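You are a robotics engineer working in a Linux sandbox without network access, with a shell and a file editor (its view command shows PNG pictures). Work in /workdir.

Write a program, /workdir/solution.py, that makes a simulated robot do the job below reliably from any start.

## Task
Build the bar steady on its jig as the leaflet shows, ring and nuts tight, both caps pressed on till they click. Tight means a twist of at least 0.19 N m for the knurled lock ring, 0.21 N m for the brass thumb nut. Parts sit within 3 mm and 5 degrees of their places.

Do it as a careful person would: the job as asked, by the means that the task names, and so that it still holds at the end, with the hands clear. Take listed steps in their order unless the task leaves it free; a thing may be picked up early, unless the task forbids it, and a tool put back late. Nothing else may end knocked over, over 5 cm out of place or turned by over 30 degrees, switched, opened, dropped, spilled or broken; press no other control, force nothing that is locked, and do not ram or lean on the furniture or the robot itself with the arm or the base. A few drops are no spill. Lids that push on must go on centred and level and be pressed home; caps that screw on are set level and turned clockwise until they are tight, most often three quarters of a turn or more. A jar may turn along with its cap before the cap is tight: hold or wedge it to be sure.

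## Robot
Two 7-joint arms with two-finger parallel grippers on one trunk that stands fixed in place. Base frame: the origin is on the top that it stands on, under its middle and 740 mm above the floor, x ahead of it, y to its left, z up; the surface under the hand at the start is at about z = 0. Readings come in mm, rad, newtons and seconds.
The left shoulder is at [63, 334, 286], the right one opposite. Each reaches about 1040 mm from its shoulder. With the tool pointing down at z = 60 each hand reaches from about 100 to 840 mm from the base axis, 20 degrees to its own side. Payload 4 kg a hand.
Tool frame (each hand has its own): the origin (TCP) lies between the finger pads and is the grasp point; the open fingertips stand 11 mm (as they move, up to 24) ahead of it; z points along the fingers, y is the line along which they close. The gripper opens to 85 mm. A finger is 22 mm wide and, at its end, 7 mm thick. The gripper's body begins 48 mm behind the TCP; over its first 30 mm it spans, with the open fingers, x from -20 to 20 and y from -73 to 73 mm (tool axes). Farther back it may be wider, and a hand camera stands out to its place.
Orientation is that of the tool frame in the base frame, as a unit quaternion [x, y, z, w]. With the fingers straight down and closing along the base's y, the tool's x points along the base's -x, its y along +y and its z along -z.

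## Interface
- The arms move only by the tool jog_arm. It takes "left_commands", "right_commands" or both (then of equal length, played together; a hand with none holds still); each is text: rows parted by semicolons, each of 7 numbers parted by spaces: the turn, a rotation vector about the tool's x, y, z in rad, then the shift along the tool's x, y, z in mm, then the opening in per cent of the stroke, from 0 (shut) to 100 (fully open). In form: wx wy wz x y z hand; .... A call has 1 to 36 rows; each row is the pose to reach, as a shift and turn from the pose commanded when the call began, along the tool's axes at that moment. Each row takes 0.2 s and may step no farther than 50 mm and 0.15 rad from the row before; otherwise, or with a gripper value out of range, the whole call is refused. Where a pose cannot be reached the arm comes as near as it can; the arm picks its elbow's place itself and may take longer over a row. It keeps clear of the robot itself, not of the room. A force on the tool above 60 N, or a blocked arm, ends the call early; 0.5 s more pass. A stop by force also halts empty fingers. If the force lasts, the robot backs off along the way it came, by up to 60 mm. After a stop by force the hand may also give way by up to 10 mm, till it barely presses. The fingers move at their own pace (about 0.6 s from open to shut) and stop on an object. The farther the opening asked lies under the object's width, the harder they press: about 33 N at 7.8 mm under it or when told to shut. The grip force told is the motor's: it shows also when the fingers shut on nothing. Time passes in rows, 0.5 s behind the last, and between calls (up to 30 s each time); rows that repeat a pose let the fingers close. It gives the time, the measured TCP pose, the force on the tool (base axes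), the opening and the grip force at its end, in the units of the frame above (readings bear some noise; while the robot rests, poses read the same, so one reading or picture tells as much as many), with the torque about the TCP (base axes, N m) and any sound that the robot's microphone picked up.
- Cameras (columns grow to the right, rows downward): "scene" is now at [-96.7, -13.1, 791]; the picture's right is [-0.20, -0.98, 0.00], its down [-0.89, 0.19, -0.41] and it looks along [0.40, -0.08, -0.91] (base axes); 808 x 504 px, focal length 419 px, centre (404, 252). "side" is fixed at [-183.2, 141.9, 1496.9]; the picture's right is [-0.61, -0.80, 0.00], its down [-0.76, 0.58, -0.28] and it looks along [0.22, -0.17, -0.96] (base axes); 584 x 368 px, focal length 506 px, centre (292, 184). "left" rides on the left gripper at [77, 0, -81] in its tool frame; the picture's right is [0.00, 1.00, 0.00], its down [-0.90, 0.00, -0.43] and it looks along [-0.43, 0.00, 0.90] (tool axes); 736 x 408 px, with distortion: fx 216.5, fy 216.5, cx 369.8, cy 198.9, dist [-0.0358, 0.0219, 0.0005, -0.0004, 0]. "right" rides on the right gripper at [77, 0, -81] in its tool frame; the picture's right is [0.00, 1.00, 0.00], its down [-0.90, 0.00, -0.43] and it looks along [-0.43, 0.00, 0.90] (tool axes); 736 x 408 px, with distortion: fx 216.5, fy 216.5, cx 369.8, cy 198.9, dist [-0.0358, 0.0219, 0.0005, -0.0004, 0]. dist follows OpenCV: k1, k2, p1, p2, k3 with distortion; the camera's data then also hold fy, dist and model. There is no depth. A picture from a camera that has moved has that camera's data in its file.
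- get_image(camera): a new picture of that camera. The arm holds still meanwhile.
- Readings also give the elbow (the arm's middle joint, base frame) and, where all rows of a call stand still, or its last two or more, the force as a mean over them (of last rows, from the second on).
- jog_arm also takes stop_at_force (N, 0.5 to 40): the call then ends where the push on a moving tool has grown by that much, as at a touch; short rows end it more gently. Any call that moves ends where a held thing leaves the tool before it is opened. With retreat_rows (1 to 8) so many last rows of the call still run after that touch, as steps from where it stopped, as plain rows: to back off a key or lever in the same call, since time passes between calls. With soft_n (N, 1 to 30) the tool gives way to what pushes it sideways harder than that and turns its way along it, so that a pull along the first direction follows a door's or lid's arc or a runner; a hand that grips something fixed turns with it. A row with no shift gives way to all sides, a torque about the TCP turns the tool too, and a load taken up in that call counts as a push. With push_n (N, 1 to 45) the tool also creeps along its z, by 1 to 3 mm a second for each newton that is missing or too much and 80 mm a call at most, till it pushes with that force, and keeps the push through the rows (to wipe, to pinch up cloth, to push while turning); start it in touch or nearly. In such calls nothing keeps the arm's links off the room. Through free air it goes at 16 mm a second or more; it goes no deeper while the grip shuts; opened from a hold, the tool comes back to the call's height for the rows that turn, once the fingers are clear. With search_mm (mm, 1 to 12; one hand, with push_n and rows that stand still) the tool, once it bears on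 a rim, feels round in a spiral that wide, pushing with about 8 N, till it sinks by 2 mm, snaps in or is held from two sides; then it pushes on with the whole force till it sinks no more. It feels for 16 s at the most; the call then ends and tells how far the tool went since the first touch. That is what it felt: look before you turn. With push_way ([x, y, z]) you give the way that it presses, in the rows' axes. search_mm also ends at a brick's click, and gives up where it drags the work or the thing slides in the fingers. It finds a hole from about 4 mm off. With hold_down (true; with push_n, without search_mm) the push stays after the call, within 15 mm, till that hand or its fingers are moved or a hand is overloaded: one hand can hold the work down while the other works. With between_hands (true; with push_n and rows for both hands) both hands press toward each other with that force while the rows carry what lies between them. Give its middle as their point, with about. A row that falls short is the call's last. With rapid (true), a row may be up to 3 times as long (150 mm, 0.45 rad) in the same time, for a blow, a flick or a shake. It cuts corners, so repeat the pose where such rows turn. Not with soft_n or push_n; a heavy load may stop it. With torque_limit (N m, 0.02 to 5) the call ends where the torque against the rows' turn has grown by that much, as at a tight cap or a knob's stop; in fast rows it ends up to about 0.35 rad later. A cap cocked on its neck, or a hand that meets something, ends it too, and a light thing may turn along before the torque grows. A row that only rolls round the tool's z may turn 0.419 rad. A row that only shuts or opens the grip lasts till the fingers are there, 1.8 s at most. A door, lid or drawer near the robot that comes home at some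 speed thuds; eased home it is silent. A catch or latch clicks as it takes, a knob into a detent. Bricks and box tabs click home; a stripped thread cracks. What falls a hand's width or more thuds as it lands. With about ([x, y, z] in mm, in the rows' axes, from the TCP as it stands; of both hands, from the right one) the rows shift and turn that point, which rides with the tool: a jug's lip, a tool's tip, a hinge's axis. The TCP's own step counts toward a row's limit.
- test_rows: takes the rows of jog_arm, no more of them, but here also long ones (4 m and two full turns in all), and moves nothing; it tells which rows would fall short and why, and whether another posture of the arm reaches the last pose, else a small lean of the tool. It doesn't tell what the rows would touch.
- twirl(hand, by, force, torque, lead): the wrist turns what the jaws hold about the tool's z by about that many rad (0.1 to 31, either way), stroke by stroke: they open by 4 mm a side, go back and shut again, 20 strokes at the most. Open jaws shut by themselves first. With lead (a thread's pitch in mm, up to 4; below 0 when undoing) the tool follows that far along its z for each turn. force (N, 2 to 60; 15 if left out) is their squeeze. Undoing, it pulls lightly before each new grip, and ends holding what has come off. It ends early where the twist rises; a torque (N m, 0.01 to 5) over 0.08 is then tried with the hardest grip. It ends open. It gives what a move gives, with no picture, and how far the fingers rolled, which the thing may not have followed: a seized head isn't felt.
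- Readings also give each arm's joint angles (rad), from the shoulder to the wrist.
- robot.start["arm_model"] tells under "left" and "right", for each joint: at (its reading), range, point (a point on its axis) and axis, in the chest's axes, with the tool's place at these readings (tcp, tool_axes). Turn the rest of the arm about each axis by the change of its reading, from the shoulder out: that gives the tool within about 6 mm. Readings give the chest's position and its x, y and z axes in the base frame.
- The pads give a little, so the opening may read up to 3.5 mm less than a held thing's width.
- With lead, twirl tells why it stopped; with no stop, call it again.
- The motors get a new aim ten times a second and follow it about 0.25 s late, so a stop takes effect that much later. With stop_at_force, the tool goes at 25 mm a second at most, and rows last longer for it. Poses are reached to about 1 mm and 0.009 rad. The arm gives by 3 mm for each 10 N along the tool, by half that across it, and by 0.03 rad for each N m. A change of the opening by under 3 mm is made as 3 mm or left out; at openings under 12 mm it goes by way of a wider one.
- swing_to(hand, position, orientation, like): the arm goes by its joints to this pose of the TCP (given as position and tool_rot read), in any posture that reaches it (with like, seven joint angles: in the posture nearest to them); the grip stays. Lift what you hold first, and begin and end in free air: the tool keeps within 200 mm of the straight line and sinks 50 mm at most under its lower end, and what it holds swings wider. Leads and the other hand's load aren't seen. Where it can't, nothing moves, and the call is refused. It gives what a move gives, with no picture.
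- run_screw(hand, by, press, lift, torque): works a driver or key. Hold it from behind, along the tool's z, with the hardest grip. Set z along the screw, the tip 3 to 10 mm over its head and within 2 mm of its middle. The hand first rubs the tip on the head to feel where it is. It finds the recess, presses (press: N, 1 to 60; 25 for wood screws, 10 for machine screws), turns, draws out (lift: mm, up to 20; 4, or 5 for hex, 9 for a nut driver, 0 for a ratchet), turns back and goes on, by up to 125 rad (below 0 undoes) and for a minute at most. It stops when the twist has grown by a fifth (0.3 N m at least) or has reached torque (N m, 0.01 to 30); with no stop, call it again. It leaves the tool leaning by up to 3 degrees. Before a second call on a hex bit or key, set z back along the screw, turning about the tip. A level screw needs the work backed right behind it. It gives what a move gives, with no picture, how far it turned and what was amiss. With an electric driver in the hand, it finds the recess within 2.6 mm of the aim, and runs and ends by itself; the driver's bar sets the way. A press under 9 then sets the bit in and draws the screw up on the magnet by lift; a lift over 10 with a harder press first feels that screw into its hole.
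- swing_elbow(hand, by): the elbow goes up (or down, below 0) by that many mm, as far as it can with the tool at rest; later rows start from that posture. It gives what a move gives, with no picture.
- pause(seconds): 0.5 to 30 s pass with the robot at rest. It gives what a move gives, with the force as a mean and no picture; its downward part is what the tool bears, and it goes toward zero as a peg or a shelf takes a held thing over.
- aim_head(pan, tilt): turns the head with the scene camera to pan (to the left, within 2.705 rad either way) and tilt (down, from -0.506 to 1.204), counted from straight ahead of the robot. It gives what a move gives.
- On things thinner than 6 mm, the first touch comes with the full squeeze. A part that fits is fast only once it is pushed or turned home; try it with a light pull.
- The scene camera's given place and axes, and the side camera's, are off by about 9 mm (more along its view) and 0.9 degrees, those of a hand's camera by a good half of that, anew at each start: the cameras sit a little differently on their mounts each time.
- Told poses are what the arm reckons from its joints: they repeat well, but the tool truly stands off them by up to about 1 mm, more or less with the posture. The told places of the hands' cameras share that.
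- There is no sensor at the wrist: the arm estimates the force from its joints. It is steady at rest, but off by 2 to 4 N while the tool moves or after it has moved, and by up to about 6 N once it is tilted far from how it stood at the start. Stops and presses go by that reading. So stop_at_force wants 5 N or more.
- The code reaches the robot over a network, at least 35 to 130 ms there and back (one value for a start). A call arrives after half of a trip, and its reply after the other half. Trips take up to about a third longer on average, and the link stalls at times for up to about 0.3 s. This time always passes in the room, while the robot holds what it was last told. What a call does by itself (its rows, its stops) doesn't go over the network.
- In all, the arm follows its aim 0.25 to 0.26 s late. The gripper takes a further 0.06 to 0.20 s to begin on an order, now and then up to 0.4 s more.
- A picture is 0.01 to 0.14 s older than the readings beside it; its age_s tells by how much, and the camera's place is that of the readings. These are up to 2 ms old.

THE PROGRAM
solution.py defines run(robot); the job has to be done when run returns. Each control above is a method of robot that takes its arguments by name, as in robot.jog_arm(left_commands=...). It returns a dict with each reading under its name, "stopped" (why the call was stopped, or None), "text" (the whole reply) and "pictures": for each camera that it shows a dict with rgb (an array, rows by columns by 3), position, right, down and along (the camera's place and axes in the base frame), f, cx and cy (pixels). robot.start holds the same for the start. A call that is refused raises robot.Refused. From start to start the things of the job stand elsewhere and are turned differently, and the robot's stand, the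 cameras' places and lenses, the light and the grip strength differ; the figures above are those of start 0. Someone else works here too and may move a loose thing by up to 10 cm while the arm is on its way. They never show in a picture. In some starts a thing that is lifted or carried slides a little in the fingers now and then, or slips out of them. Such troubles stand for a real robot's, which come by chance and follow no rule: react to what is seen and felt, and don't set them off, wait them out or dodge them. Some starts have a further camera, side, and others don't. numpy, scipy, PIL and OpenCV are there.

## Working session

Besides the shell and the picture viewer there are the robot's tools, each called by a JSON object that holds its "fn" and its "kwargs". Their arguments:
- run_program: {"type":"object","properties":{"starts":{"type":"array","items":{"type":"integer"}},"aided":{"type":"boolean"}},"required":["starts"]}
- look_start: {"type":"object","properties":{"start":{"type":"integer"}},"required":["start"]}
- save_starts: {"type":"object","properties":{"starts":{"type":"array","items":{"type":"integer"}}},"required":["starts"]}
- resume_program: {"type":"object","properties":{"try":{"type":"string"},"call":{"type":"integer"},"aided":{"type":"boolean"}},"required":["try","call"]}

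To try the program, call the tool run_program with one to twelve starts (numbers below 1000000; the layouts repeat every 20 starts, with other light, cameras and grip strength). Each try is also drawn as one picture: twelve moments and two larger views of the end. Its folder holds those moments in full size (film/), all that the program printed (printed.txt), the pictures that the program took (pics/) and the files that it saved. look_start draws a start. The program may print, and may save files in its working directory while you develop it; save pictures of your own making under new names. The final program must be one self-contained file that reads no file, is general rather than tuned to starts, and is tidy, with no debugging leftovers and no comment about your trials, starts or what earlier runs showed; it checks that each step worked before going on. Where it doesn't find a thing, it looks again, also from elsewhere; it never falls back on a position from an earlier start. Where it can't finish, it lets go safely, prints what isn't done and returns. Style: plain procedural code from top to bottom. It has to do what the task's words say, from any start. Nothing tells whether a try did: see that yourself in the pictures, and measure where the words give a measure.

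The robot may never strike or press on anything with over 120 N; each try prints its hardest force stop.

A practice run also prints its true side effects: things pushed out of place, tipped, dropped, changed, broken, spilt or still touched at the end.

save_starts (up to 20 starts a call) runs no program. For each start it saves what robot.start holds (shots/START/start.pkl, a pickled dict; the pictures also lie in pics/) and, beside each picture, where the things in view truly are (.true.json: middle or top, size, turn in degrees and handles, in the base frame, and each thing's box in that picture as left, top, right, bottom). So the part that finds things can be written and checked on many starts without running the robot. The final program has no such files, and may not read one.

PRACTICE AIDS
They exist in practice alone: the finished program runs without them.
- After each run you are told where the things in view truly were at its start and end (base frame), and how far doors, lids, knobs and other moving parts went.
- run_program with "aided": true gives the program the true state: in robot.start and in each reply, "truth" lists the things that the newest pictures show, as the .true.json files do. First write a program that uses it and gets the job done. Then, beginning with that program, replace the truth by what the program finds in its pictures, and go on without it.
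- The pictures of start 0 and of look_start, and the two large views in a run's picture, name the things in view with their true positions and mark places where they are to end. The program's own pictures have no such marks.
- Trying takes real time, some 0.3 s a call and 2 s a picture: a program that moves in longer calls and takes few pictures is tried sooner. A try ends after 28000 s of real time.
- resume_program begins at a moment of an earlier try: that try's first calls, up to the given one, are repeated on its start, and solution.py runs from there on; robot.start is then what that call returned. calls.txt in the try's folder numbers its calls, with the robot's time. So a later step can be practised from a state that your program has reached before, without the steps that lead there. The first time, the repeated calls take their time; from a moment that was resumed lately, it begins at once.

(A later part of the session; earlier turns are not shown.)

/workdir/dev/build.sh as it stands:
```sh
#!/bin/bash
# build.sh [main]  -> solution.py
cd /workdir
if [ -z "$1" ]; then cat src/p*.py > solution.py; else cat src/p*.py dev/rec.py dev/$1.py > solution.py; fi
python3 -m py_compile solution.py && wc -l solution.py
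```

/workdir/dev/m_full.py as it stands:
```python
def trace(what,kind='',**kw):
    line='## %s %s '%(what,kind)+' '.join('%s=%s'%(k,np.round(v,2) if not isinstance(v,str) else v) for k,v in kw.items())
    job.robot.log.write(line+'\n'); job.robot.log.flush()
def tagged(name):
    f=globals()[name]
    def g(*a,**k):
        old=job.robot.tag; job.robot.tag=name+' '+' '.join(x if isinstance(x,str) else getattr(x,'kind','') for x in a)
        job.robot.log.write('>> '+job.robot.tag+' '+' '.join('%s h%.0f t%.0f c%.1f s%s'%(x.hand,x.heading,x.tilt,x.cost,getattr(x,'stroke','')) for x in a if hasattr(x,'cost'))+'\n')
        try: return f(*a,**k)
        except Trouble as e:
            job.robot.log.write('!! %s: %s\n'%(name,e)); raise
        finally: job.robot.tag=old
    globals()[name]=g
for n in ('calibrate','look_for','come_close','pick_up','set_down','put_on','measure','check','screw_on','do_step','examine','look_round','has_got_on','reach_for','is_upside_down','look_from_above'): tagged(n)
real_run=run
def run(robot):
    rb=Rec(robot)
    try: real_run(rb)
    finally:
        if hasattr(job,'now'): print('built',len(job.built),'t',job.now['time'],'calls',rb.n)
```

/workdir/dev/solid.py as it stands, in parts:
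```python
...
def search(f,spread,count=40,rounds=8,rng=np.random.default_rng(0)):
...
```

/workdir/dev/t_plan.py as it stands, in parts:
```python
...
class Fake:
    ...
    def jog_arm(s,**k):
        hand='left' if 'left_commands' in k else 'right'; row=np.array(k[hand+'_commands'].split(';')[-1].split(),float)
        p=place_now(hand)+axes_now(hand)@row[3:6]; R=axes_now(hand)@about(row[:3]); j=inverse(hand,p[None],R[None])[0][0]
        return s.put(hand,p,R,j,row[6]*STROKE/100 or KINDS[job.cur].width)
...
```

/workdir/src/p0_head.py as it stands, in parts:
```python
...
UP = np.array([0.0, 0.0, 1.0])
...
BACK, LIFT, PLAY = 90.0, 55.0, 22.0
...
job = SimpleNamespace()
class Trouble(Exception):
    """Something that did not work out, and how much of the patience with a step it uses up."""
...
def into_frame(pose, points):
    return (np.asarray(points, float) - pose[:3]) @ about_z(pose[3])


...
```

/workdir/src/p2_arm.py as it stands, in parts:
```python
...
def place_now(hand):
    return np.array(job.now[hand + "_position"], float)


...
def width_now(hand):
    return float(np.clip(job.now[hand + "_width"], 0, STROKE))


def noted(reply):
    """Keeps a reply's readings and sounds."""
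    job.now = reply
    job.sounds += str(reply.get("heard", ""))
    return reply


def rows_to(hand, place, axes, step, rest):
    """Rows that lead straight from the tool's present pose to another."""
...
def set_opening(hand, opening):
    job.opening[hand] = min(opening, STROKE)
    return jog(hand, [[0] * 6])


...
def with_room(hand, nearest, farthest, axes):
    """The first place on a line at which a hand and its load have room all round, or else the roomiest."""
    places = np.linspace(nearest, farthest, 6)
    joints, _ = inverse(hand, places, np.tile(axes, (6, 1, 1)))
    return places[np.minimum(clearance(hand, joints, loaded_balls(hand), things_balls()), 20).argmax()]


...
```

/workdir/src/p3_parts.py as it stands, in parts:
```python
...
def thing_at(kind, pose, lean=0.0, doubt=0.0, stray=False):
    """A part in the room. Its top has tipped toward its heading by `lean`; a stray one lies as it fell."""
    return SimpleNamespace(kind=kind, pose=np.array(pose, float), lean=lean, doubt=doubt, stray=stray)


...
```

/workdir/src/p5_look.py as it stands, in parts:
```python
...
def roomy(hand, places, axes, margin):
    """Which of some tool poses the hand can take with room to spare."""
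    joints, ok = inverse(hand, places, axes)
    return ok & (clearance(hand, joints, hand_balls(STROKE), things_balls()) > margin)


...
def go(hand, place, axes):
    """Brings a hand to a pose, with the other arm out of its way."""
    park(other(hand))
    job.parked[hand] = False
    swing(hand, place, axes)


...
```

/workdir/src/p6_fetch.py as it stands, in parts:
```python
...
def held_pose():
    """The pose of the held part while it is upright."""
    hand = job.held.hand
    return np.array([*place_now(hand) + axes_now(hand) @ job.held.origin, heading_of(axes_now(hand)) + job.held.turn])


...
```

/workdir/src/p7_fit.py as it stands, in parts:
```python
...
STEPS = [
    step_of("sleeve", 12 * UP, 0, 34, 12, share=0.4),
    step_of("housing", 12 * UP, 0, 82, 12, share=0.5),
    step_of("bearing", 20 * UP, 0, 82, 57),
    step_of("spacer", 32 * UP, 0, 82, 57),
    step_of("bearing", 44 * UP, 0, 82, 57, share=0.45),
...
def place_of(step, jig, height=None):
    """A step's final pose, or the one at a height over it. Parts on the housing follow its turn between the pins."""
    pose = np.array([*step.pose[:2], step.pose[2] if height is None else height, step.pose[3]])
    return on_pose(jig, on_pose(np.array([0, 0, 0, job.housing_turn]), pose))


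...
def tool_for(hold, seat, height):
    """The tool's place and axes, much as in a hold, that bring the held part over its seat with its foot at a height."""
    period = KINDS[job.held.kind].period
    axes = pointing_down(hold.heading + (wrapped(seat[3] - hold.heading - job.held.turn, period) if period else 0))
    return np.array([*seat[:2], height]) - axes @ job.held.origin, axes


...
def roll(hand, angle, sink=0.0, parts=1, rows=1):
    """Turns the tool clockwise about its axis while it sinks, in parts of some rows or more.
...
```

```bash
cd /workdir; cat > dev/m_drop0.py <<'E'
import os,re
m=re.search(r'start(\d+)',os.getcwd()); SEED=int(m.group(1)) if m else int.from_bytes(os.urandom(2),'little')
print('seed',SEED,bool(m))
RNG=np.random.default_rng(SEED+SALT)
ALL=list(STEPS)
if SEED%2==0: STEPS[:]=ALL[:6]; TODO=list(STEPS)
else: STEPS[:]=ALL[:2]+ALL[6:8]+ALL[9:11]+ALL[12:]; TODO=STEPS[2:]
def screw_on(step,hold):
    if step.kind=='nut':
        roll(hold.hand,np.radians(hold.stroke),0.5)
_check=check
def check(step,hand):
    if step.lead: job.built.append(thing_at(step.kind,place_of(step,job.jig,step.seat)))
    else: _check(step,hand)
_put=put_on
def put_on(step,hold):
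    if any(s is step for s in TODO):
        TODO[:]=[s for s in TODO if s is not step]
        hand=hold.hand; seat=place_of(step,job.jig,step.seat)
        end=with_room(hand, tool_for(hold, seat, step.entry + 25)[0], hold.place + BACK * UP, hold.axes)
        way=(place_now(hand)-end)*[1,1,0]; way/=np.linalg.norm(way); far=RNG.choice([RNG.uniform(0,15),RNG.uniform(15,70),RNG.uniform(70,200)])
        for back in (60,0):
            p=end+way*(far+back)+UP*(10 if far<70 else 0)
            if roomy(hand,p[None],hold.axes[None],5)[0]: break
        else: p=end+10*UP; back=0
        go(hand,p,hold.axes)
        rows=rows_to(hand,p-way*back,hold.axes,15,3); w=width_now(hand)
        txt=';'.join(' '.join('%.4f'%v for v in (*row,0 if k<len(rows)-6 else min(100,(w+6)/0.853))) for k,row in enumerate(rows))
        noted(job.robot.jog_arm(**{hand+'_commands':txt})); job.opening[hand]=w+6; set_opening(hand,w+8)
        trace('DROP',step.kind,at=into_frame(job.jig,held_pose()[:3]),far=far); print('drop',step.kind,int(far))
        job.astray=held_pose()[:3]; job.held=None
        raise Trouble('dropped')
    return _put(step,hold)
_wr=with_retries
def with_retries(step):
    t0=job.now['time']
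    try: _wr(step); print('  ok',step.kind,int(job.now['time']-t0))
    except Trouble as e:
        print('  FAILED',step.kind,e)
        if step.kind in('sleeve','housing'): raise
        job.astray=None; job.built.append(thing_at(step.kind,place_of(step,job.jig)))
PATIENCE=9
E
(cat dev/m_full.py; echo SALT=0; cat dev/m_drop0.py) > dev/m_drop.py; dev/build.sh m_drop
```

```text
1969 solution.py
```

{"fn": "run_program", "kwargs": {"starts": [20,21,22,23,24,25,26,27,28,29,30,31], "aided": true}}

```text
start 20: the program ran to its end; ended at 1031 s after 533 calls; force stops 0; side effects: none; picture: runs/024_start20/film.png
truly, at the start (base frame, mm): bronze sleeve middle [120.0, 193.0, 35.0], turned 140.0 degrees; blue steady housing middle [389.0, 260.0, 25.0], turned 105.0 degrees; ball bearing middle [118.0, 29.0, 6.0], turned -149.0 degrees; ball bearing middle [29.0, 85.0, 6.0], turned -5.0 degrees; black spacer ring middle [308.0, 93.0, 6.0], turned 25.0 degrees; short link middle [238.0, -361.0, 19.0], turned 14.0 degrees; short link middle [251.0, -416.0, 19.0], turned 14.0 degrees; short link middle [265.0, -471.0, 19.0], turned 14.0 degrees; knurled lock ring middle [125.0, -147.0, 9.0], turned 95.0 degrees; brass thumb nut middle [308.0, -290.0, 8.0], turned -162.0 degrees; brass thumb nut middle [162.0, -251.0, 8.0], turned -123.0 degrees; brass thumb nut middle [466.0, -473.0, 8.0], turned 2.0 degrees; yellow dust cap middle [524.0, -431.0, 10.0], turned 34.0 degrees; red grease cap middle [454.0, -34.0, 8.0], turned -36.0 degrees; leaflet middle [589.0, -91.0, 133.0], turned -88.0 degrees; wooden link rest middle [251.0, -416.0, 8.0], turned 14.0 degrees
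truly, at the end (base frame, mm): bronze sleeve middle [312.0, -105.0, 47.0], turned 132.0 degrees; blue steady housing middle [325.0, -105.0, 37.0], turned -90.0 degrees; ball bearing middle [312.0, -105.0, 50.0], turned 149.0 degrees; ball bearing middle [312.0, -105.0, 26.0], turned -79.0 degrees; black spacer ring middle [312.0, -105.0, 38.0], turned 16.0 degrees; short link middle [238.0, -361.0, 19.0], turned 14.0 degrees; short link middle [251.0, -416.0, 19.0], turned 14.0 degrees; short link middle [265.0, -471.0, 19.0], turned 14.0 degrees; knurled lock ring middle [312.0, -105.0, 70.0], turned -20.0 degrees; brass thumb nut middle [308.0, -290.0, 8.0], turned -162.0 degrees; brass thumb nut middle [162.0, -251.0, 8.0], turned -123.0 degrees; brass thumb nut middle [466.0, -473.0, 8.0], turned 2.0 degrees; yellow dust cap middle [524.0, -431.0, 10.0], turned 34.0 degrees; red grease cap middle [454.0, -34.0, 8.0], turned -36.0 degrees
seed 20 True
drop sleeve 4
dropped; trying again
  ok sleeve 173
drop housing 18
dropped; trying again
  ok housing 104
drop bearing 53
dropped; trying again
  ok bearing 150
drop spacer 31
dropped; trying again
  ok spacer 117
drop bearing 175
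dropped; trying again
  ok bearing 67
drop lock ring 4
dropped; trying again
  ok lock ring 320
built 6 t 1030.6 calls 533

start 21: the program ran to its end; ended at 1024 s after 540 calls; force stops 1, the hardest at 66 N; side effects: none; picture: runs/024_start21/film.png
truly, at the start (base frame, mm): bronze sleeve middle [304.0, -269.0, 35.0], turned 126.0 degrees; blue steady housing middle [339.0, 231.0, 25.0], turned -10.0 degrees; ball bearing middle [179.0, 243.0, 6.0], turned 13.0 degrees; ball bearing middle [80.0, -68.0, 6.0], turned -121.0 degrees; black spacer ring middle [232.0, 87.0, 6.0], turned -48.0 degrees; short link middle [321.0, -340.0, 19.0], turned 4.0 degrees; short link middle [326.0, -397.0, 19.0], turned 4.0 degrees; short link middle [330.0, -453.0, 19.0], turned 4.0 degrees; knurled lock ring middle [169.0, -408.0, 9.0], turned 10.0 degrees; brass thumb nut middle [179.0, -601.0, 8.0], turned 59.0 degrees; brass thumb nut middle [98.0, -429.0, 8.0], turned 85.0 degrees; brass thumb nut middle [273.0, -541.0, 8.0], turned 40.0 degrees; yellow dust cap middle [72.0, -203.0, 10.0], turned 179.0 degrees; red grease cap middle [135.0, 77.0, 8.0], turned -97.0 degrees; leaflet middle [532.0, -103.0, 133.0], turned -88.0 degrees; wooden link rest middle [326.0, -397.0, 8.0], turned 4.0 degrees
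truly, at the end (base frame, mm): bronze sleeve middle [262.0, -105.0, 47.0], turned 156.0 degrees; blue steady housing middle [275.0, -105.0, 37.0], turned -90.0 degrees; ball bearing middle [179.0, 243.0, 6.0], turned 13.0 degrees; ball bearing middle [80.0, -68.0, 6.0], turned -121.0 degrees; black spacer ring middle [232.0, 87.0, 6.0], turned -48.0 degrees; short link middle [321.0, -340.0, 19.0], turned 4.0 degrees; short link middle [191.0, -64.0, 26.0], turned 30.0 degrees; short link middle [332.0, -64.0, 26.0], turned 90.0 degrees; knurled lock ring middle [169.0, -408.0, 9.0], turned 10.0 degrees; brass thumb nut middle [332.0, -105.0, 43.0], turned 20.0 degrees; brass thumb nut middle [98.0, -429.0, 8.0], turned 85.0 degrees; brass thumb nut middle [227.0, -44.0, 43.0], turned -19.0 degrees; yellow dust cap middle [262.0, -105.0, 84.0], turned -16.0 degrees; red grease cap middle [194.0, -93.0, 20.0], turned -117.0 degrees
seed 21 True
  ok sleeve 34
  ok housing 42
drop link 48
dropped; trying again
  ok link 130
the right arm was stopped on its way: stopped (right hand): the force on the tool passed its limit at 66 N (the readings are from after the stop); the commanded pose is now the measured one; trying again
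  ok link 47
drop nut 157
dropped; trying again
  ok nut 58
drop nut 10
dropped; trying again
  ok nut 256
drop red cap 12
dropped; trying again
neither hand can take the red cap where it lies; trying again
neither hand can take the red cap where it lies; trying again
  FAILED red cap neither hand can take the red cap where it lies
drop yellow cap 14
dropped; trying again
the fingers did not close on the middle of the yellow cap; trying again
the yellow cap slipped out of the fingers; trying again
  ok yellow cap 190
built 8 t 1023.7 calls 540

start 22: the program ran to its end; ended at 1014 s after 543 calls; force stops 0; side effects: none; picture: runs/024_start22/film.png
truly, at the start (base frame, mm): bronze sleeve middle [239.0, 100.0, 35.0], turned -1.0 degrees; blue steady housing middle [476.0, 214.0, 25.0], turned -163.0 degrees; ball bearing middle [397.0, 60.0, 6.0], turned 144.0 degrees; ball bearing middle [272.0, 368.0, 6.0], turned 152.0 degrees; black spacer ring middle [151.0, 192.0, 6.0], turned -30.0 degrees; short link middle [338.0, -297.0, 19.0], turned -1.0 degrees; short link middle [337.0, -354.0, 19.0], turned -1.0 degrees; short link middle [335.0, -411.0, 19.0], turned -1.0 degrees; knurled lock ring middle [95.0, -72.0, 9.0], turned 179.0 degrees; brass thumb nut middle [395.0, -583.0, 8.0], turned 83.0 degrees; brass thumb nut middle [428.0, -271.0, 8.0], turned 127.0 degrees; brass thumb nut middle [95.0, -509.0, 8.0], turned 161.0 degrees; yellow dust cap middle [212.0, -398.0, 10.0], turned -17.0 degrees; red grease cap middle [138.0, 10.0, 8.0], turned -175.0 degrees; leaflet middle [577.0, -168.0, 133.0], turned -90.0 degrees; wooden link rest middle [337.0, -354.0, 8.0], turned -1.0 degrees
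truly, at the end (base frame, mm): bronze sleeve middle [312.0, -105.0, 47.0], turned 92.0 degrees; blue steady housing middle [325.0, -105.0, 37.0], turned -90.0 degrees; ball bearing middle [312.0, -105.0, 26.0], turned -150.0 degrees; ball bearing middle [312.0, -105.0, 50.0], turned 131.0 degrees; black spacer ring middle [312.0, -105.0, 38.0], turned -110.0 degrees; short link middle [338.0, -297.0, 19.0], turned -1.0 degrees; short link middle [337.0, -354.0, 19.0], turned -1.0 degrees; short link middle [335.0, -411.0, 19.0], turned -1.0 degrees; knurled lock ring middle [312.0, -105.0, 70.0], turned 42.0 degrees; brass thumb nut middle [395.0, -583.0, 8.0], turned 83.0 degrees; brass thumb nut middle [428.0, -271.0, 8.0], turned 127.0 degrees; brass thumb nut middle [95.0, -509.0, 8.0], turned 161.0 degrees; yellow dust cap middle [212.0, -398.0, 10.0], turned -17.0 degrees; red grease cap middle [138.0, 10.0, 8.0], turned -175.0 degrees
seed 22 True
drop sleeve 5
dropped; trying again
  ok sleeve 184
drop housing 69
dropped; trying again
  ok housing 126
drop bearing 12
dropped; trying again
  ok bearing 80
drop spacer 41
dropped; trying again
the right arm was stopped on its way: stopped (right hand): the held thing left the tool; the commanded pose is now the measured one; trying again
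  ok spacer 106
drop bearing 58
dropped; trying again
the left arm was stopped on its way: stopped (left hand): the held thing left the tool; the commanded pose is now the measured one; trying again
  ok bearing 125
drop lock ring 5
dropped; trying again
the lock ring lies upside down; trying again
  ok lock ring 292
built 6 t 1014.2 calls 543

start 23: the program ran to its end; ended at 1364 s after 683 calls; force stops 0; side effects: none; picture: runs/024_start23/film.png
truly, at the start (base frame, mm): bronze sleeve middle [456.0, -173.0, 35.0], turned 154.0 degrees; blue steady housing middle [396.0, 239.0, 25.0], turned -102.0 degrees; ball bearing middle [285.0, 71.0, 6.0], turned -47.0 degrees; ball bearing middle [195.0, 166.0, 6.0], turned -16.0 degrees; black spacer ring middle [187.0, 366.0, 6.0], turned 76.0 degrees; short link middle [331.0, -310.0, 19.0], turned 0.0 degrees; short link middle [331.0, -367.0, 19.0], turned 0.0 degrees; short link middle [330.0, -424.0, 19.0], turned 0.0 degrees; knurled lock ring middle [110.0, -159.0, 9.0], turned -102.0 degrees; brass thumb nut middle [436.0, -232.0, 8.0], turned -9.0 degrees; brass thumb nut middle [128.0, -541.0, 8.0], turned -143.0 degrees; brass thumb nut middle [435.0, -562.0, 8.0], turned -89.0 degrees; yellow dust cap middle [148.0, -243.0, 10.0], turned 0.0 degrees; red grease cap middle [314.0, -261.0, 8.0], turned 76.0 degrees; leaflet middle [603.0, -170.0, 133.0], turned -90.0 degrees; wooden link rest middle [331.0, -367.0, 8.0], turned 0.0 degrees
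truly, at the end (base frame, mm): bronze sleeve middle [312.0, -105.0, 47.0], turned 63.0 degrees; blue steady housing middle [325.0, -105.0, 37.0], turned -90.0 degrees; ball bearing middle [285.0, 71.0, 6.0], turned -47.0 degrees; ball bearing middle [195.0, 166.0, 6.0], turned -16.0 degrees; black spacer ring middle [187.0, 366.0, 6.0], turned 76.0 degrees; short link middle [382.0, -64.0, 26.0], turned -90.0 degrees; short link middle [240.0, -93.0, 21.0], turned 72.0 degrees; short link middle [315.0, -557.0, 4.0], turned -30.0 degrees; knurled lock ring middle [110.0, -159.0, 9.0], turned -102.0 degrees; brass thumb nut middle [277.0, -44.0, 43.0], turned -78.0 degrees; brass thumb nut middle [128.0, -541.0, 8.0], turned -143.0 degrees; brass thumb nut middle [382.0, -105.0, 43.0], turned -120.0 degrees; yellow dust cap middle [413.0, 116.0, 14.0], turned 58.0 degrees; red grease cap middle [262.0, -105.0, 38.0], turned 42.0 degrees
seed 23 True
  ok sleeve 39
  ok housing 42
drop link 50
dropped; trying again
  ok link 139
drop link 9
dropped; trying again
  FAILED link no hand gets to the place of the link
drop nut 131
dropped; trying again
  ok nut 57
drop nut 18
dropped; trying again
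  ok nut 144
drop red cap 4
dropped; trying again
the fingers did not close on the middle of the red cap; trying again
the red cap does not go on; trying again
REFUSED swing_to it found no way there; nothing moved
  ok red cap 290
drop yellow cap 72
dropped; trying again
the fingers did not close on the middle of the yellow cap; trying again
the yellow cap does not go on; trying again
the yellow cap does not go on; trying again
the yellow cap is not where it was seen; trying again
  FAILED yellow cap the yellow cap does not go on
built 8 t 1364.0 calls 682

start 24: the program ran to its end; ended at 1870 s after 833 calls; force stops 0; side effects: none; picture: runs/024_start24/film.png
truly, at the start (base frame, mm): bronze sleeve middle [190.0, 191.0, 35.0], turned 139.0 degrees; blue steady housing middle [324.0, 160.0, 25.0], turned -111.0 degrees; ball bearing middle [117.0, 35.0, 6.0], turned 141.0 degrees; ball bearing middle [27.0, 223.0, 6.0], turned 97.0 degrees; black spacer ring middle [108.0, 219.0, 6.0], turned 120.0 degrees; short link middle [317.0, -379.0, 19.0], turned 11.0 degrees; short link middle [328.0, -435.0, 19.0], turned 11.0 degrees; short link middle [339.0, -491.0, 19.0], turned 11.0 degrees; knurled lock ring middle [196.0, -380.0, 9.0], turned -157.0 degrees; brass thumb nut middle [41.0, -222.0, 8.0], turned -30.0 degrees; brass thumb nut middle [87.0, -424.0, 8.0], turned 10.0 degrees; brass thumb nut middle [389.0, -303.0, 8.0], turned 114.0 degrees; yellow dust cap middle [194.0, -599.0, 10.0], turned -104.0 degrees; red grease cap middle [240.0, 34.0, 8.0], turned 8.0 degrees; leaflet middle [557.0, -139.0, 133.0], turned -90.0 degrees; wooden link rest middle [328.0, -435.0, 8.0], turned 11.0 degrees
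truly, at the end (base frame, mm): bronze sleeve middle [262.0, -155.0, 47.0], turned -143.0 degrees; blue steady housing middle [275.0, -155.0, 37.0], turned -90.0 degrees; ball bearing middle [262.0, -155.0, 50.0], turned 76.0 degrees; ball bearing middle [262.0, -155.0, 26.0], turned -30.0 degrees; black spacer ring middle [262.0, -155.0, 38.0], turned 62.0 degrees; short link middle [317.0, -379.0, 19.0], turned 11.0 degrees; short link middle [328.0, -435.0, 19.0], turned 11.0 degrees; short link middle [339.0, -491.0, 19.0], turned 11.0 degrees; knurled lock ring middle [262.0, -155.0, 70.0], turned -176.0 degrees; brass thumb nut middle [41.0, -222.0, 8.0], turned -30.0 degrees; brass thumb nut middle [87.0, -424.0, 8.0], turned 10.0 degrees; brass thumb nut middle [389.0, -303.0, 8.0], turned 114.0 degrees; yellow dust cap middle [194.0, -599.0, 10.0], turned -104.0 degrees; red grease cap middle [240.0, 34.0, 8.0], turned 8.0 degrees
seed 24 True
drop sleeve 4
dropped; trying again
  ok sleeve 170
drop housing 46
dropped; trying again
  ok housing 99
drop bearing 1
dropped; trying again
  ok bearing 165
the right arm was stopped on its way: stopped (right hand): the held thing left the tool; the commanded pose is now the measured one; trying again
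the spacer slipped out of the fingers; trying again
neither hand can take the spacer where it lies; trying again
neither hand can take the spacer where it lies; trying again
  FAILED spacer neither hand can take the spacer where it lies
drop bearing 48
dropped; trying again
  ok bearing 156
drop lock ring 5
dropped; trying again
  ok lock ring 366
built 6 t 1870.3 calls 833

start 25: the program ran to its end; ended at 1330 s after 657 calls; force stops 0; side effects: none; picture: runs/024_start25/film.png
truly, at the start (base frame, mm): bronze sleeve middle [433.0, -192.0, 35.0], turned 130.0 degrees; blue steady housing middle [500.0, 137.0, 25.0], turned -33.0 degrees; ball bearing middle [122.0, -168.0, 6.0], turned 127.0 degrees; ball bearing middle [301.0, 4.0, 6.0], turned 110.0 degrees; black spacer ring middle [83.0, 144.0, 6.0], turned 140.0 degrees; short link middle [328.0, -428.0, 19.0], turned -19.0 degrees; short link middle [309.0, -482.0, 19.0], turned -19.0 degrees; short link middle [290.0, -536.0, 19.0], turned -19.0 degrees; knurled lock ring middle [171.0, -494.0, 9.0], turned -59.0 degrees; brass thumb nut middle [150.0, -316.0, 8.0], turned -148.0 degrees; brass thumb nut middle [217.0, -664.0, 8.0], turned 68.0 degrees; brass thumb nut middle [164.0, -394.0, 8.0], turned -46.0 degrees; yellow dust cap middle [422.0, -578.0, 10.0], turned -173.0 degrees; red grease cap middle [416.0, -426.0, 8.0], turned -148.0 degrees; leaflet middle [583.0, -261.0, 133.0], turned -86.0 degrees; wooden link rest middle [309.0, -482.0, 8.0], turned -19.0 degrees
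truly, at the end (base frame, mm): bronze sleeve middle [312.0, -205.0, 47.0], turned 121.0 degrees; blue steady housing middle [325.0, -205.0, 37.0], turned -90.0 degrees; ball bearing middle [122.0, -168.0, 6.0], turned 127.0 degrees; ball bearing middle [301.0, 4.0, 6.0], turned 110.0 degrees; black spacer ring middle [83.0, 144.0, 6.0], turned 140.0 degrees; short link middle [357.0, -217.0, 26.0], turned 91.0 degrees; short link middle [309.0, -482.0, 19.0], turned -19.0 degrees; short link middle [243.0, -165.0, 26.0], turned 30.0 degrees; knurled lock ring middle [171.0, -494.0, 9.0], turned -59.0 degrees; brass thumb nut middle [150.0, -316.0, 8.0], turned -148.0 degrees; brass thumb nut middle [382.0, -205.0, 43.0], turned 115.0 degrees; brass thumb nut middle [277.0, -145.0, 43.0], turned -166.0 degrees; yellow dust cap middle [312.0, -205.0, 84.0], turned 171.0 degrees; red grease cap middle [262.0, -205.0, 38.0], turned -101.0 degrees
seed 25 True
  ok sleeve 40
  ok housing 30
drop link 15
dropped; trying again
  FAILED link no hand gets to the place of the link
drop link 25
dropped; trying again
  ok link 152
drop nut 11
dropped; trying again
  ok nut 151
drop nut 172
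dropped; trying again
  ok nut 97
drop red cap 147
dropped; trying again
the red cap is not where it was seen; trying again
  ok red cap 268
drop yellow cap 118
dropped; trying again
the yellow cap lies upside down; trying again
the fingers did not close on the middle of the yellow cap; trying again
the yellow cap slipped out of the fingers; trying again
the yellow cap lies upside down; trying again
  ok yellow cap 416
built 8 t 1330.3 calls 657

start 26: the program ran to its end; ended at 859 s after 454 calls; force stops 0; side effects: none; picture: runs/024_start26/film.png
truly, at the start (base frame, mm): bronze sleeve middle [423.0, 79.0, 35.0], turned -40.0 degrees; blue steady housing middle [445.0, 233.0, 25.0], turned 103.0 degrees; ball bearing middle [118.0, -45.0, 6.0], turned -109.0 degrees; ball bearing middle [105.0, 116.0, 6.0], turned 112.0 degrees; black spacer ring middle [311.0, 340.0, 6.0], turned -5.0 degrees; short link middle [308.0, -289.0, 19.0], turned 14.0 degrees; short link middle [322.0, -344.0, 19.0], turned 14.0 degrees; short link middle [336.0, -399.0, 19.0], turned 14.0 degrees; knurled lock ring middle [438.0, -515.0, 9.0], turned -56.0 degrees; brass thumb nut middle [158.0, -130.0, 8.0], turned 41.0 degrees; brass thumb nut middle [439.0, -311.0, 8.0], turned 99.0 degrees; yellow dust cap middle [456.0, -410.0, 10.0], turned 164.0 degrees; red grease cap middle [220.0, 184.0, 8.0], turned -78.0 degrees; leaflet middle [600.0, -94.0, 133.0], turned -86.0 degrees; wooden link rest middle [322.0, -344.0, 8.0], turned 14.0 degrees; rusty tack plate middle [450.0, -980.0, 225.0], turned 0.0 degrees
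truly, at the end (base frame, mm): bronze sleeve middle [312.0, -105.0, 47.0], turned 158.0 degrees; blue steady housing middle [325.0, -105.0, 37.0], turned -90.0 degrees; ball bearing middle [312.0, -105.0, 50.0], turned -151.0 degrees; ball bearing middle [312.0, -105.0, 26.0], turned 58.0 degrees; black spacer ring middle [313.0, -105.0, 38.0], turned -65.0 degrees; short link middle [305.0, -291.0, 19.0], turned 7.0 degrees; short link middle [322.0, -344.0, 19.0], turned 14.0 degrees; short link middle [335.0, -399.0, 19.0], turned 14.0 degrees; knurled lock ring middle [312.0, -105.0, 70.0], turned 13.0 degrees; brass thumb nut middle [158.0, -130.0, 8.0], turned 41.0 degrees; brass thumb nut middle [106.0, -403.0, 8.0], turned 173.0 degrees; brass thumb nut middle [439.0, -311.0, 8.0], turned 99.0 degrees; yellow dust cap middle [456.0, -410.0, 10.0], turned 164.0 degrees; red grease cap middle [220.0, 184.0, 8.0], turned -78.0 degrees
seed 26 True
drop sleeve 27
dropped; trying again
REFUSED swing_to it found no way there; nothing moved
the sleeve is not where it was seen; trying again
  ok sleeve 203
drop housing 152
dropped; trying again
  ok housing 110
drop bearing 92
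dropped; trying again
  ok bearing 105
the fingers did not close on the middle of the spacer; trying again
the left arm was stopped on its way: stopped (left hand): the held thing left the tool; the commanded pose is now the measured one; trying again
  ok spacer 89
there is no room to take the bearing from this side; trying again
drop bearing 141
dropped; trying again
  ok bearing 122
drop lock ring 101
dropped; trying again
  ok lock ring 130
built 6 t 858.8 calls 453

start 27: the program ran to its end; ended at 1003 s after 509 calls; force stops 0; side effects: none; picture: runs/024_start27/film.png
truly, at the start (base frame, mm): bronze sleeve middle [98.0, -243.0, 35.0], turned 74.0 degrees; blue steady housing middle [374.0, 225.0, 25.0], turned -147.0 degrees; ball bearing middle [101.0, -129.0, 6.0], turned 72.0 degrees; ball bearing middle [144.0, 128.0, 6.0], turned 4.0 degrees; black spacer ring middle [168.0, 369.0, 6.0], turned -10.0 degrees; short link middle [388.0, -317.0, 19.0], turned -15.0 degrees; short link middle [374.0, -372.0, 19.0], turned -15.0 degrees; short link middle [359.0, -428.0, 19.0], turned -15.0 degrees; knurled lock ring middle [197.0, -553.0, 9.0], turned -178.0 degrees; brass thumb nut middle [234.0, -332.0, 8.0], turned 111.0 degrees; brass thumb nut middle [262.0, -275.0, 8.0], turned 95.0 degrees; brass thumb nut middle [178.0, -350.0, 8.0], turned -82.0 degrees; yellow dust cap middle [354.0, -499.0, 10.0], turned -48.0 degrees; red grease cap middle [249.0, 62.0, 8.0], turned -86.0 degrees; wooden link rest middle [374.0, -372.0, 8.0], turned -15.0 degrees; leaflet middle [615.0, -31.0, 133.0], turned -92.0 degrees
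truly, at the end (base frame, mm): bronze sleeve middle [312.0, -105.0, 47.0], turned 68.0 degrees; blue steady housing middle [325.0, -105.0, 37.0], turned -90.0 degrees; ball bearing middle [101.0, -129.0, 6.0], turned 72.0 degrees; ball bearing middle [144.0, 128.0, 6.0], turned 4.0 degrees; black spacer ring middle [168.0, 369.0, 6.0], turned -10.0 degrees; short link middle [508.0, -461.0, 4.0], turned -30.0 degrees; short link middle [228.0, -157.0, 16.0], turned 89.0 degrees; short link middle [383.0, -65.0, 26.0], turned 90.0 degrees; knurled lock ring middle [197.0, -553.0, 9.0], turned -178.0 degrees; brass thumb nut middle [277.0, -45.0, 43.0], turned 135.0 degrees; brass thumb nut middle [382.0, -105.0, 43.0], turned 151.0 degrees; brass thumb nut middle [178.0, -350.0, 8.0], turned -82.0 degrees; yellow dust cap middle [208.0, -356.0, 13.0], turned -23.0 degrees; red grease cap middle [262.0, -105.0, 38.0], turned 180.0 degrees
seed 27 True
  ok sleeve 110
  ok housing 46
drop link 32
dropped; trying again
  ok link 98
drop link 13
dropped; trying again
  FAILED link no hand gets to the place of the link
drop nut 2
dropped; trying again
  ok nut 124
drop nut 62
dropped; trying again
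  ok nut 283
drop red cap 34
dropped; trying again
  ok red cap 66
drop yellow cap 11
dropped; trying again
neither hand can take the yellow cap where it lies; trying again
the yellow cap is not where it was seen; trying again
neither hand can take the yellow cap where it lies; trying again
  FAILED yellow cap the yellow cap is not where it was seen
built 8 t 1003.4 calls 509

start 28: the program ran to its end; ended at 1374 s after 676 calls; force stops 0; side effects: none; picture: runs/024_start28/film.png
truly, at the start (base frame, mm): bronze sleeve middle [108.0, -237.0, 35.0], turned -22.0 degrees; blue steady housing middle [156.0, -9.0, 25.0], turned -92.0 degrees; ball bearing middle [270.0, 171.0, 6.0], turned 103.0 degrees; ball bearing middle [396.0, -38.0, 6.0], turned 96.0 degrees; black spacer ring middle [112.0, 191.0, 6.0], turned -86.0 degrees; short link middle [409.0, -365.0, 19.0], turned -5.0 degrees; short link middle [404.0, -422.0, 19.0], turned -5.0 degrees; short link middle [398.0, -479.0, 19.0], turned -5.0 degrees; knurled lock ring middle [183.0, -586.0, 9.0], turned 163.0 degrees; brass thumb nut middle [37.0, -238.0, 8.0], turned 153.0 degrees; brass thumb nut middle [131.0, -399.0, 8.0], turned 175.0 degrees; brass thumb nut middle [273.0, -359.0, 8.0], turned 154.0 degrees; yellow dust cap middle [368.0, -585.0, 10.0], turned 159.0 degrees; red grease cap middle [256.0, 63.0, 8.0], turned 138.0 degrees; wooden link rest middle [404.0, -422.0, 8.0], turned -5.0 degrees; leaflet middle [606.0, -208.0, 133.0], turned -86.0 degrees
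truly, at the end (base frame, mm): bronze sleeve middle [312.0, -205.0, 47.0], turned -103.0 degrees; blue steady housing middle [325.0, -204.0, 37.0], turned -90.0 degrees; ball bearing middle [312.0, -205.0, 50.0], turned -75.0 degrees; ball bearing middle [312.0, -205.0, 26.0], turned 68.0 degrees; black spacer ring middle [312.0, -204.0, 38.0], turned -139.0 degrees; short link middle [409.0, -365.0, 19.0], turned -5.0 degrees; short link middle [404.0, -422.0, 19.0], turned -5.0 degrees; short link middle [398.0, -479.0, 19.0], turned -5.0 degrees; knurled lock ring middle [312.0, -204.0, 70.0], turned -83.0 degrees; brass thumb nut middle [37.0, -238.0, 8.0], turned 153.0 degrees; brass thumb nut middle [131.0, -399.0, 8.0], turned 175.0 degrees; brass thumb nut middle [273.0, -359.0, 8.0], turned 154.0 degrees; yellow dust cap middle [368.0, -585.0, 10.0], turned 159.0 degrees; red grease cap middle [256.0, 63.0, 8.0], turned 138.0 degrees
seed 28 True
drop sleeve 169
dropped; trying again
no hand gets a hold on the sleeve that suits its place; trying again
  ok sleeve 596
drop housing 0
dropped; trying again
  ok housing 134
drop bearing 44
dropped; trying again
  ok bearing 116
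drop spacer 12
dropped; trying again
  ok spacer 142
drop bearing 93
dropped; trying again
  ok bearing 63
drop lock ring 15
dropped; trying again
the fingers did not close on the middle of the lock ring; trying again
the lock ring slipped out of the fingers; trying again
  ok lock ring 223
built 6 t 1373.6 calls 676

start 29: the program ran to its end; ended at 1845 s after 869 calls; force stops 0; side effects: none; picture: runs/024_start29/film.png
truly, at the start (base frame, mm): bronze sleeve middle [69.0, -188.0, 35.0], turned -10.0 degrees; blue steady housing middle [355.0, 186.0, 25.0], turned 8.0 degrees; ball bearing middle [283.0, 21.0, 6.0], turned 96.0 degrees; ball bearing middle [202.0, 72.0, 6.0], turned 52.0 degrees; black spacer ring middle [202.0, -13.0, 6.0], turned 57.0 degrees; short link middle [368.0, -435.0, 19.0], turned -8.0 degrees; short link middle [360.0, -491.0, 19.0], turned -8.0 degrees; short link middle [352.0, -548.0, 19.0], turned -8.0 degrees; knurled lock ring middle [177.0, -707.0, 9.0], turned -69.0 degrees; brass thumb nut middle [321.0, -365.0, 8.0], turned -83.0 degrees; brass thumb nut middle [94.0, -479.0, 8.0], turned 123.0 degrees; brass thumb nut middle [303.0, -696.0, 8.0], turned -41.0 degrees; yellow dust cap middle [188.0, -469.0, 10.0], turned -127.0 degrees; red grease cap middle [436.0, -254.0, 8.0], turned 179.0 degrees; leaflet middle [590.0, -192.0, 133.0], turned -100.0 degrees; wooden link rest middle [360.0, -491.0, 8.0], turned -8.0 degrees
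truly, at the end (base frame, mm): bronze sleeve middle [312.0, -205.0, 47.0], turned 175.0 degrees; blue steady housing middle [325.0, -205.0, 37.0], turned -90.0 degrees; ball bearing middle [283.0, 21.0, 6.0], turned 96.0 degrees; ball bearing middle [202.0, 72.0, 6.0], turned 52.0 degrees; black spacer ring middle [202.0, -13.0, 6.0], turned 57.0 degrees; short link middle [243.0, -164.0, 26.0], turned 30.0 degrees; short link middle [382.0, -165.0, 26.0], turned 91.0 degrees; short link middle [258.0, -115.0, 16.0], turned 36.0 degrees; knurled lock ring middle [177.0, -707.0, 9.0], turned -69.0 degrees; brass thumb nut middle [382.0, -206.0, 43.0], turned 127.0 degrees; brass thumb nut middle [278.0, -144.0, 43.0], turned 113.0 degrees; brass thumb nut middle [474.0, -271.0, 16.0], turned -31.0 degrees; yellow dust cap middle [367.0, 109.0, 14.0], turned 0.0 degrees; red grease cap middle [477.0, -228.0, 8.0], turned 140.0 degrees
seed 29 True
the sleeve slipped out of the fingers; trying again
REFUSED swing_to it found no way there; nothing moved
  ok sleeve 140
the housing slipped out of the fingers; trying again
the housing slipped out of the fingers; trying again
  ok housing 108
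drop link 42
dropped; trying again
  ok link 106
drop link 1
dropped; trying again
  ok link 165
drop nut 5
dropped; trying again
  ok nut 103
drop nut 181
dropped; trying again
the nut lies upside down; trying again
  ok nut 284
neither hand can take the red cap where it lies; trying again
neither hand can take the red cap where it lies; trying again
  FAILED red cap neither hand can take the red cap where it lies
the fingers did not close on the middle of the yellow cap; trying again
drop yellow cap 179
dropped; trying again
the yellow cap lies upside down; trying again
no hand gets a hold on the yellow cap that suits its place; trying again
  FAILED yellow cap no hand gets a hold on the yellow cap that suits its place
built 8 t 1844.7 calls 868

start 30: the program ran to its end; ended at 1372 s after 658 calls; force stops 0; side effects: none; picture: runs/024_start30/film.png
truly, at the start (base frame, mm): bronze sleeve middle [206.0, 313.0, 35.0], turned 37.0 degrees; blue steady housing middle [394.0, 217.0, 25.0], turned 92.0 degrees; ball bearing middle [230.0, 90.0, 6.0], turned -50.0 degrees; ball bearing middle [284.0, 427.0, 6.0], turned 78.0 degrees; black spacer ring middle [128.0, 172.0, 6.0], turned -78.0 degrees; short link middle [335.0, -334.0, 19.0], turned -10.0 degrees; short link middle [325.0, -391.0, 19.0], turned -10.0 degrees; short link middle [315.0, -447.0, 19.0], turned -10.0 degrees; knurled lock ring middle [189.0, -288.0, 9.0], turned 125.0 degrees; brass thumb nut middle [89.0, -145.0, 8.0], turned -34.0 degrees; brass thumb nut middle [303.0, -545.0, 8.0], turned -102.0 degrees; brass thumb nut middle [370.0, -273.0, 8.0], turned 76.0 degrees; yellow dust cap middle [475.0, -356.0, 10.0], turned -126.0 degrees; red grease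 cap middle [458.0, -196.0, 8.0], turned -103.0 degrees; leaflet middle [588.0, -28.0, 133.0], turned -89.0 degrees; wooden link rest middle [325.0, -391.0, 8.0], turned -10.0 degrees
truly, at the end (base frame, mm): bronze sleeve middle [312.0, -105.0, 47.0], turned -150.0 degrees; blue steady housing middle [325.0, -105.0, 37.0], turned -90.0 degrees; ball bearing middle [312.0, -105.0, 26.0], turned 150.0 degrees; ball bearing middle [312.0, -105.0, 50.0], turned 14.0 degrees; black spacer ring middle [312.0, -105.0, 38.0], turned -106.0 degrees; short link middle [335.0, -334.0, 19.0], turned -10.0 degrees; short link middle [325.0, -391.0, 19.0], turned -10.0 degrees; short link middle [315.0, -447.0, 19.0], turned -10.0 degrees; knurled lock ring middle [244.0, -205.0, 21.0], turned 154.0 degrees; brass thumb nut middle [89.0, -145.0, 8.0], turned -34.0 degrees; brass thumb nut middle [303.0, -545.0, 8.0], turned -102.0 degrees; brass thumb nut middle [370.0, -273.0, 8.0], turned 76.0 degrees; yellow dust cap middle [475.0, -356.0, 10.0], turned -126.0 degrees; red grease cap middle [458.0, -196.0, 8.0], turned -103.0 degrees
seed 30 True
drop sleeve 38
dropped; trying again
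  ok sleeve 133
drop housing 62
dropped; trying again
  ok housing 129
drop bearing 1
dropped; trying again
  ok bearing 106
drop spacer 9
dropped; trying again
the spacer slipped out of the fingers; trying again
  ok spacer 130
drop bearing 7
dropped; trying again
the bearing slipped out of the fingers; trying again
the right arm was stopped on its way: stopped (right hand): the held thing left the tool; the commanded pose is now the measured one; trying again
the left arm was stopped on its way: stopped (left hand): the held thing left the tool; the commanded pose is now the measured one; trying again
  ok bearing 245
drop lock ring 90
dropped; trying again
the fingers did not close on the middle of the lock ring; trying again
neither hand can take the lock ring where it lies; trying again
neither hand can take the lock ring where it lies; trying again
  FAILED lock ring neither hand can take the lock ring where it lies
built 6 t 1372.2 calls 658

start 31: the program ran to its end; ended at 1305 s after 674 calls; force stops 0; side effects: none; picture: runs/024_start31/film.png
truly, at the start (base frame, mm): bronze sleeve middle [101.0, -146.0, 35.0], turned -139.0 degrees; blue steady housing middle [331.0, 230.0, 25.0], turned -6.0 degrees; ball bearing middle [117.0, -75.0, 6.0], turned 154.0 degrees; ball bearing middle [117.0, 101.0, 6.0], turned -64.0 degrees; black spacer ring middle [278.0, -10.0, 6.0], turned 103.0 degrees; short link middle [258.0, -381.0, 19.0], turned -9.0 degrees; short link middle [249.0, -437.0, 19.0], turned -9.0 degrees; short link middle [240.0, -494.0, 19.0], turned -9.0 degrees; knurled lock ring middle [123.0, -419.0, 9.0], turned 104.0 degrees; brass thumb nut middle [428.0, -373.0, 8.0], turned -149.0 degrees; brass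 thumb nut middle [345.0, -537.0, 8.0], turned -43.0 degrees; brass thumb nut middle [256.0, -597.0, 8.0], turned -157.0 degrees; yellow dust cap middle [304.0, -727.0, 10.0], turned 99.0 degrees; red grease cap middle [439.0, -227.0, 8.0], turned -21.0 degrees; wooden link rest middle [249.0, -437.0, 8.0], turned -9.0 degrees; leaflet middle [599.0, -296.0, 133.0], turned -83.0 degrees
truly, at the end (base frame, mm): bronze sleeve middle [312.0, -205.0, 47.0], turned 174.0 degrees; blue steady housing middle [325.0, -205.0, 37.0], turned -90.0 degrees; ball bearing middle [117.0, -75.0, 6.0], turned 154.0 degrees; ball bearing middle [117.0, 101.0, 6.0], turned -64.0 degrees; black spacer ring middle [278.0, -10.0, 6.0], turned 103.0 degrees; short link middle [427.0, -99.0, 4.0], turned 92.0 degrees; short link middle [382.0, -165.0, 26.0], turned 90.0 degrees; short link middle [242.0, -166.0, 26.0], turned 30.0 degrees; knurled lock ring middle [123.0, -419.0, 9.0], turned 104.0 degrees; brass thumb nut middle [277.0, -145.0, 43.0], turned 51.0 degrees; brass thumb nut middle [421.0, -197.0, 14.0], turned -128.0 degrees; brass thumb nut middle [382.0, -205.0, 43.0], turned -95.0 degrees; yellow dust cap middle [312.0, -205.0, 84.0], turned 131.0 degrees; red grease cap middle [262.0, -205.0, 38.0], turned -55.0 degrees
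seed 31 True
  ok sleeve 39
  ok housing 28
drop link 13
dropped; trying again
the link slipped out of the fingers; trying again
  ok link 156
drop link 17
dropped; trying again
  ok link 125
the right arm was stopped on its way: stopped (right hand): the held thing left the tool; the commanded pose is now the measured one; trying again
  ok nut 71
the right arm was stopped on its way: stopped (right hand): the held thing left the tool; the commanded pose is now the measured one; trying again
the right arm was stopped on its way: stopped (right hand): the held thing left the tool; the commanded pose is now the measured one; trying again
  ok nut 144
drop red cap 6
dropped; trying again
  ok red cap 198
the fingers did not close on the middle of the yellow cap; trying again
drop yellow cap 0
dropped; trying again
the yellow cap does not go on; trying again
the yellow cap does not go on; trying again
the yellow cap is not where it was seen; trying again
  ok yellow cap 443
built 8 t 1305.0 calls 674
```

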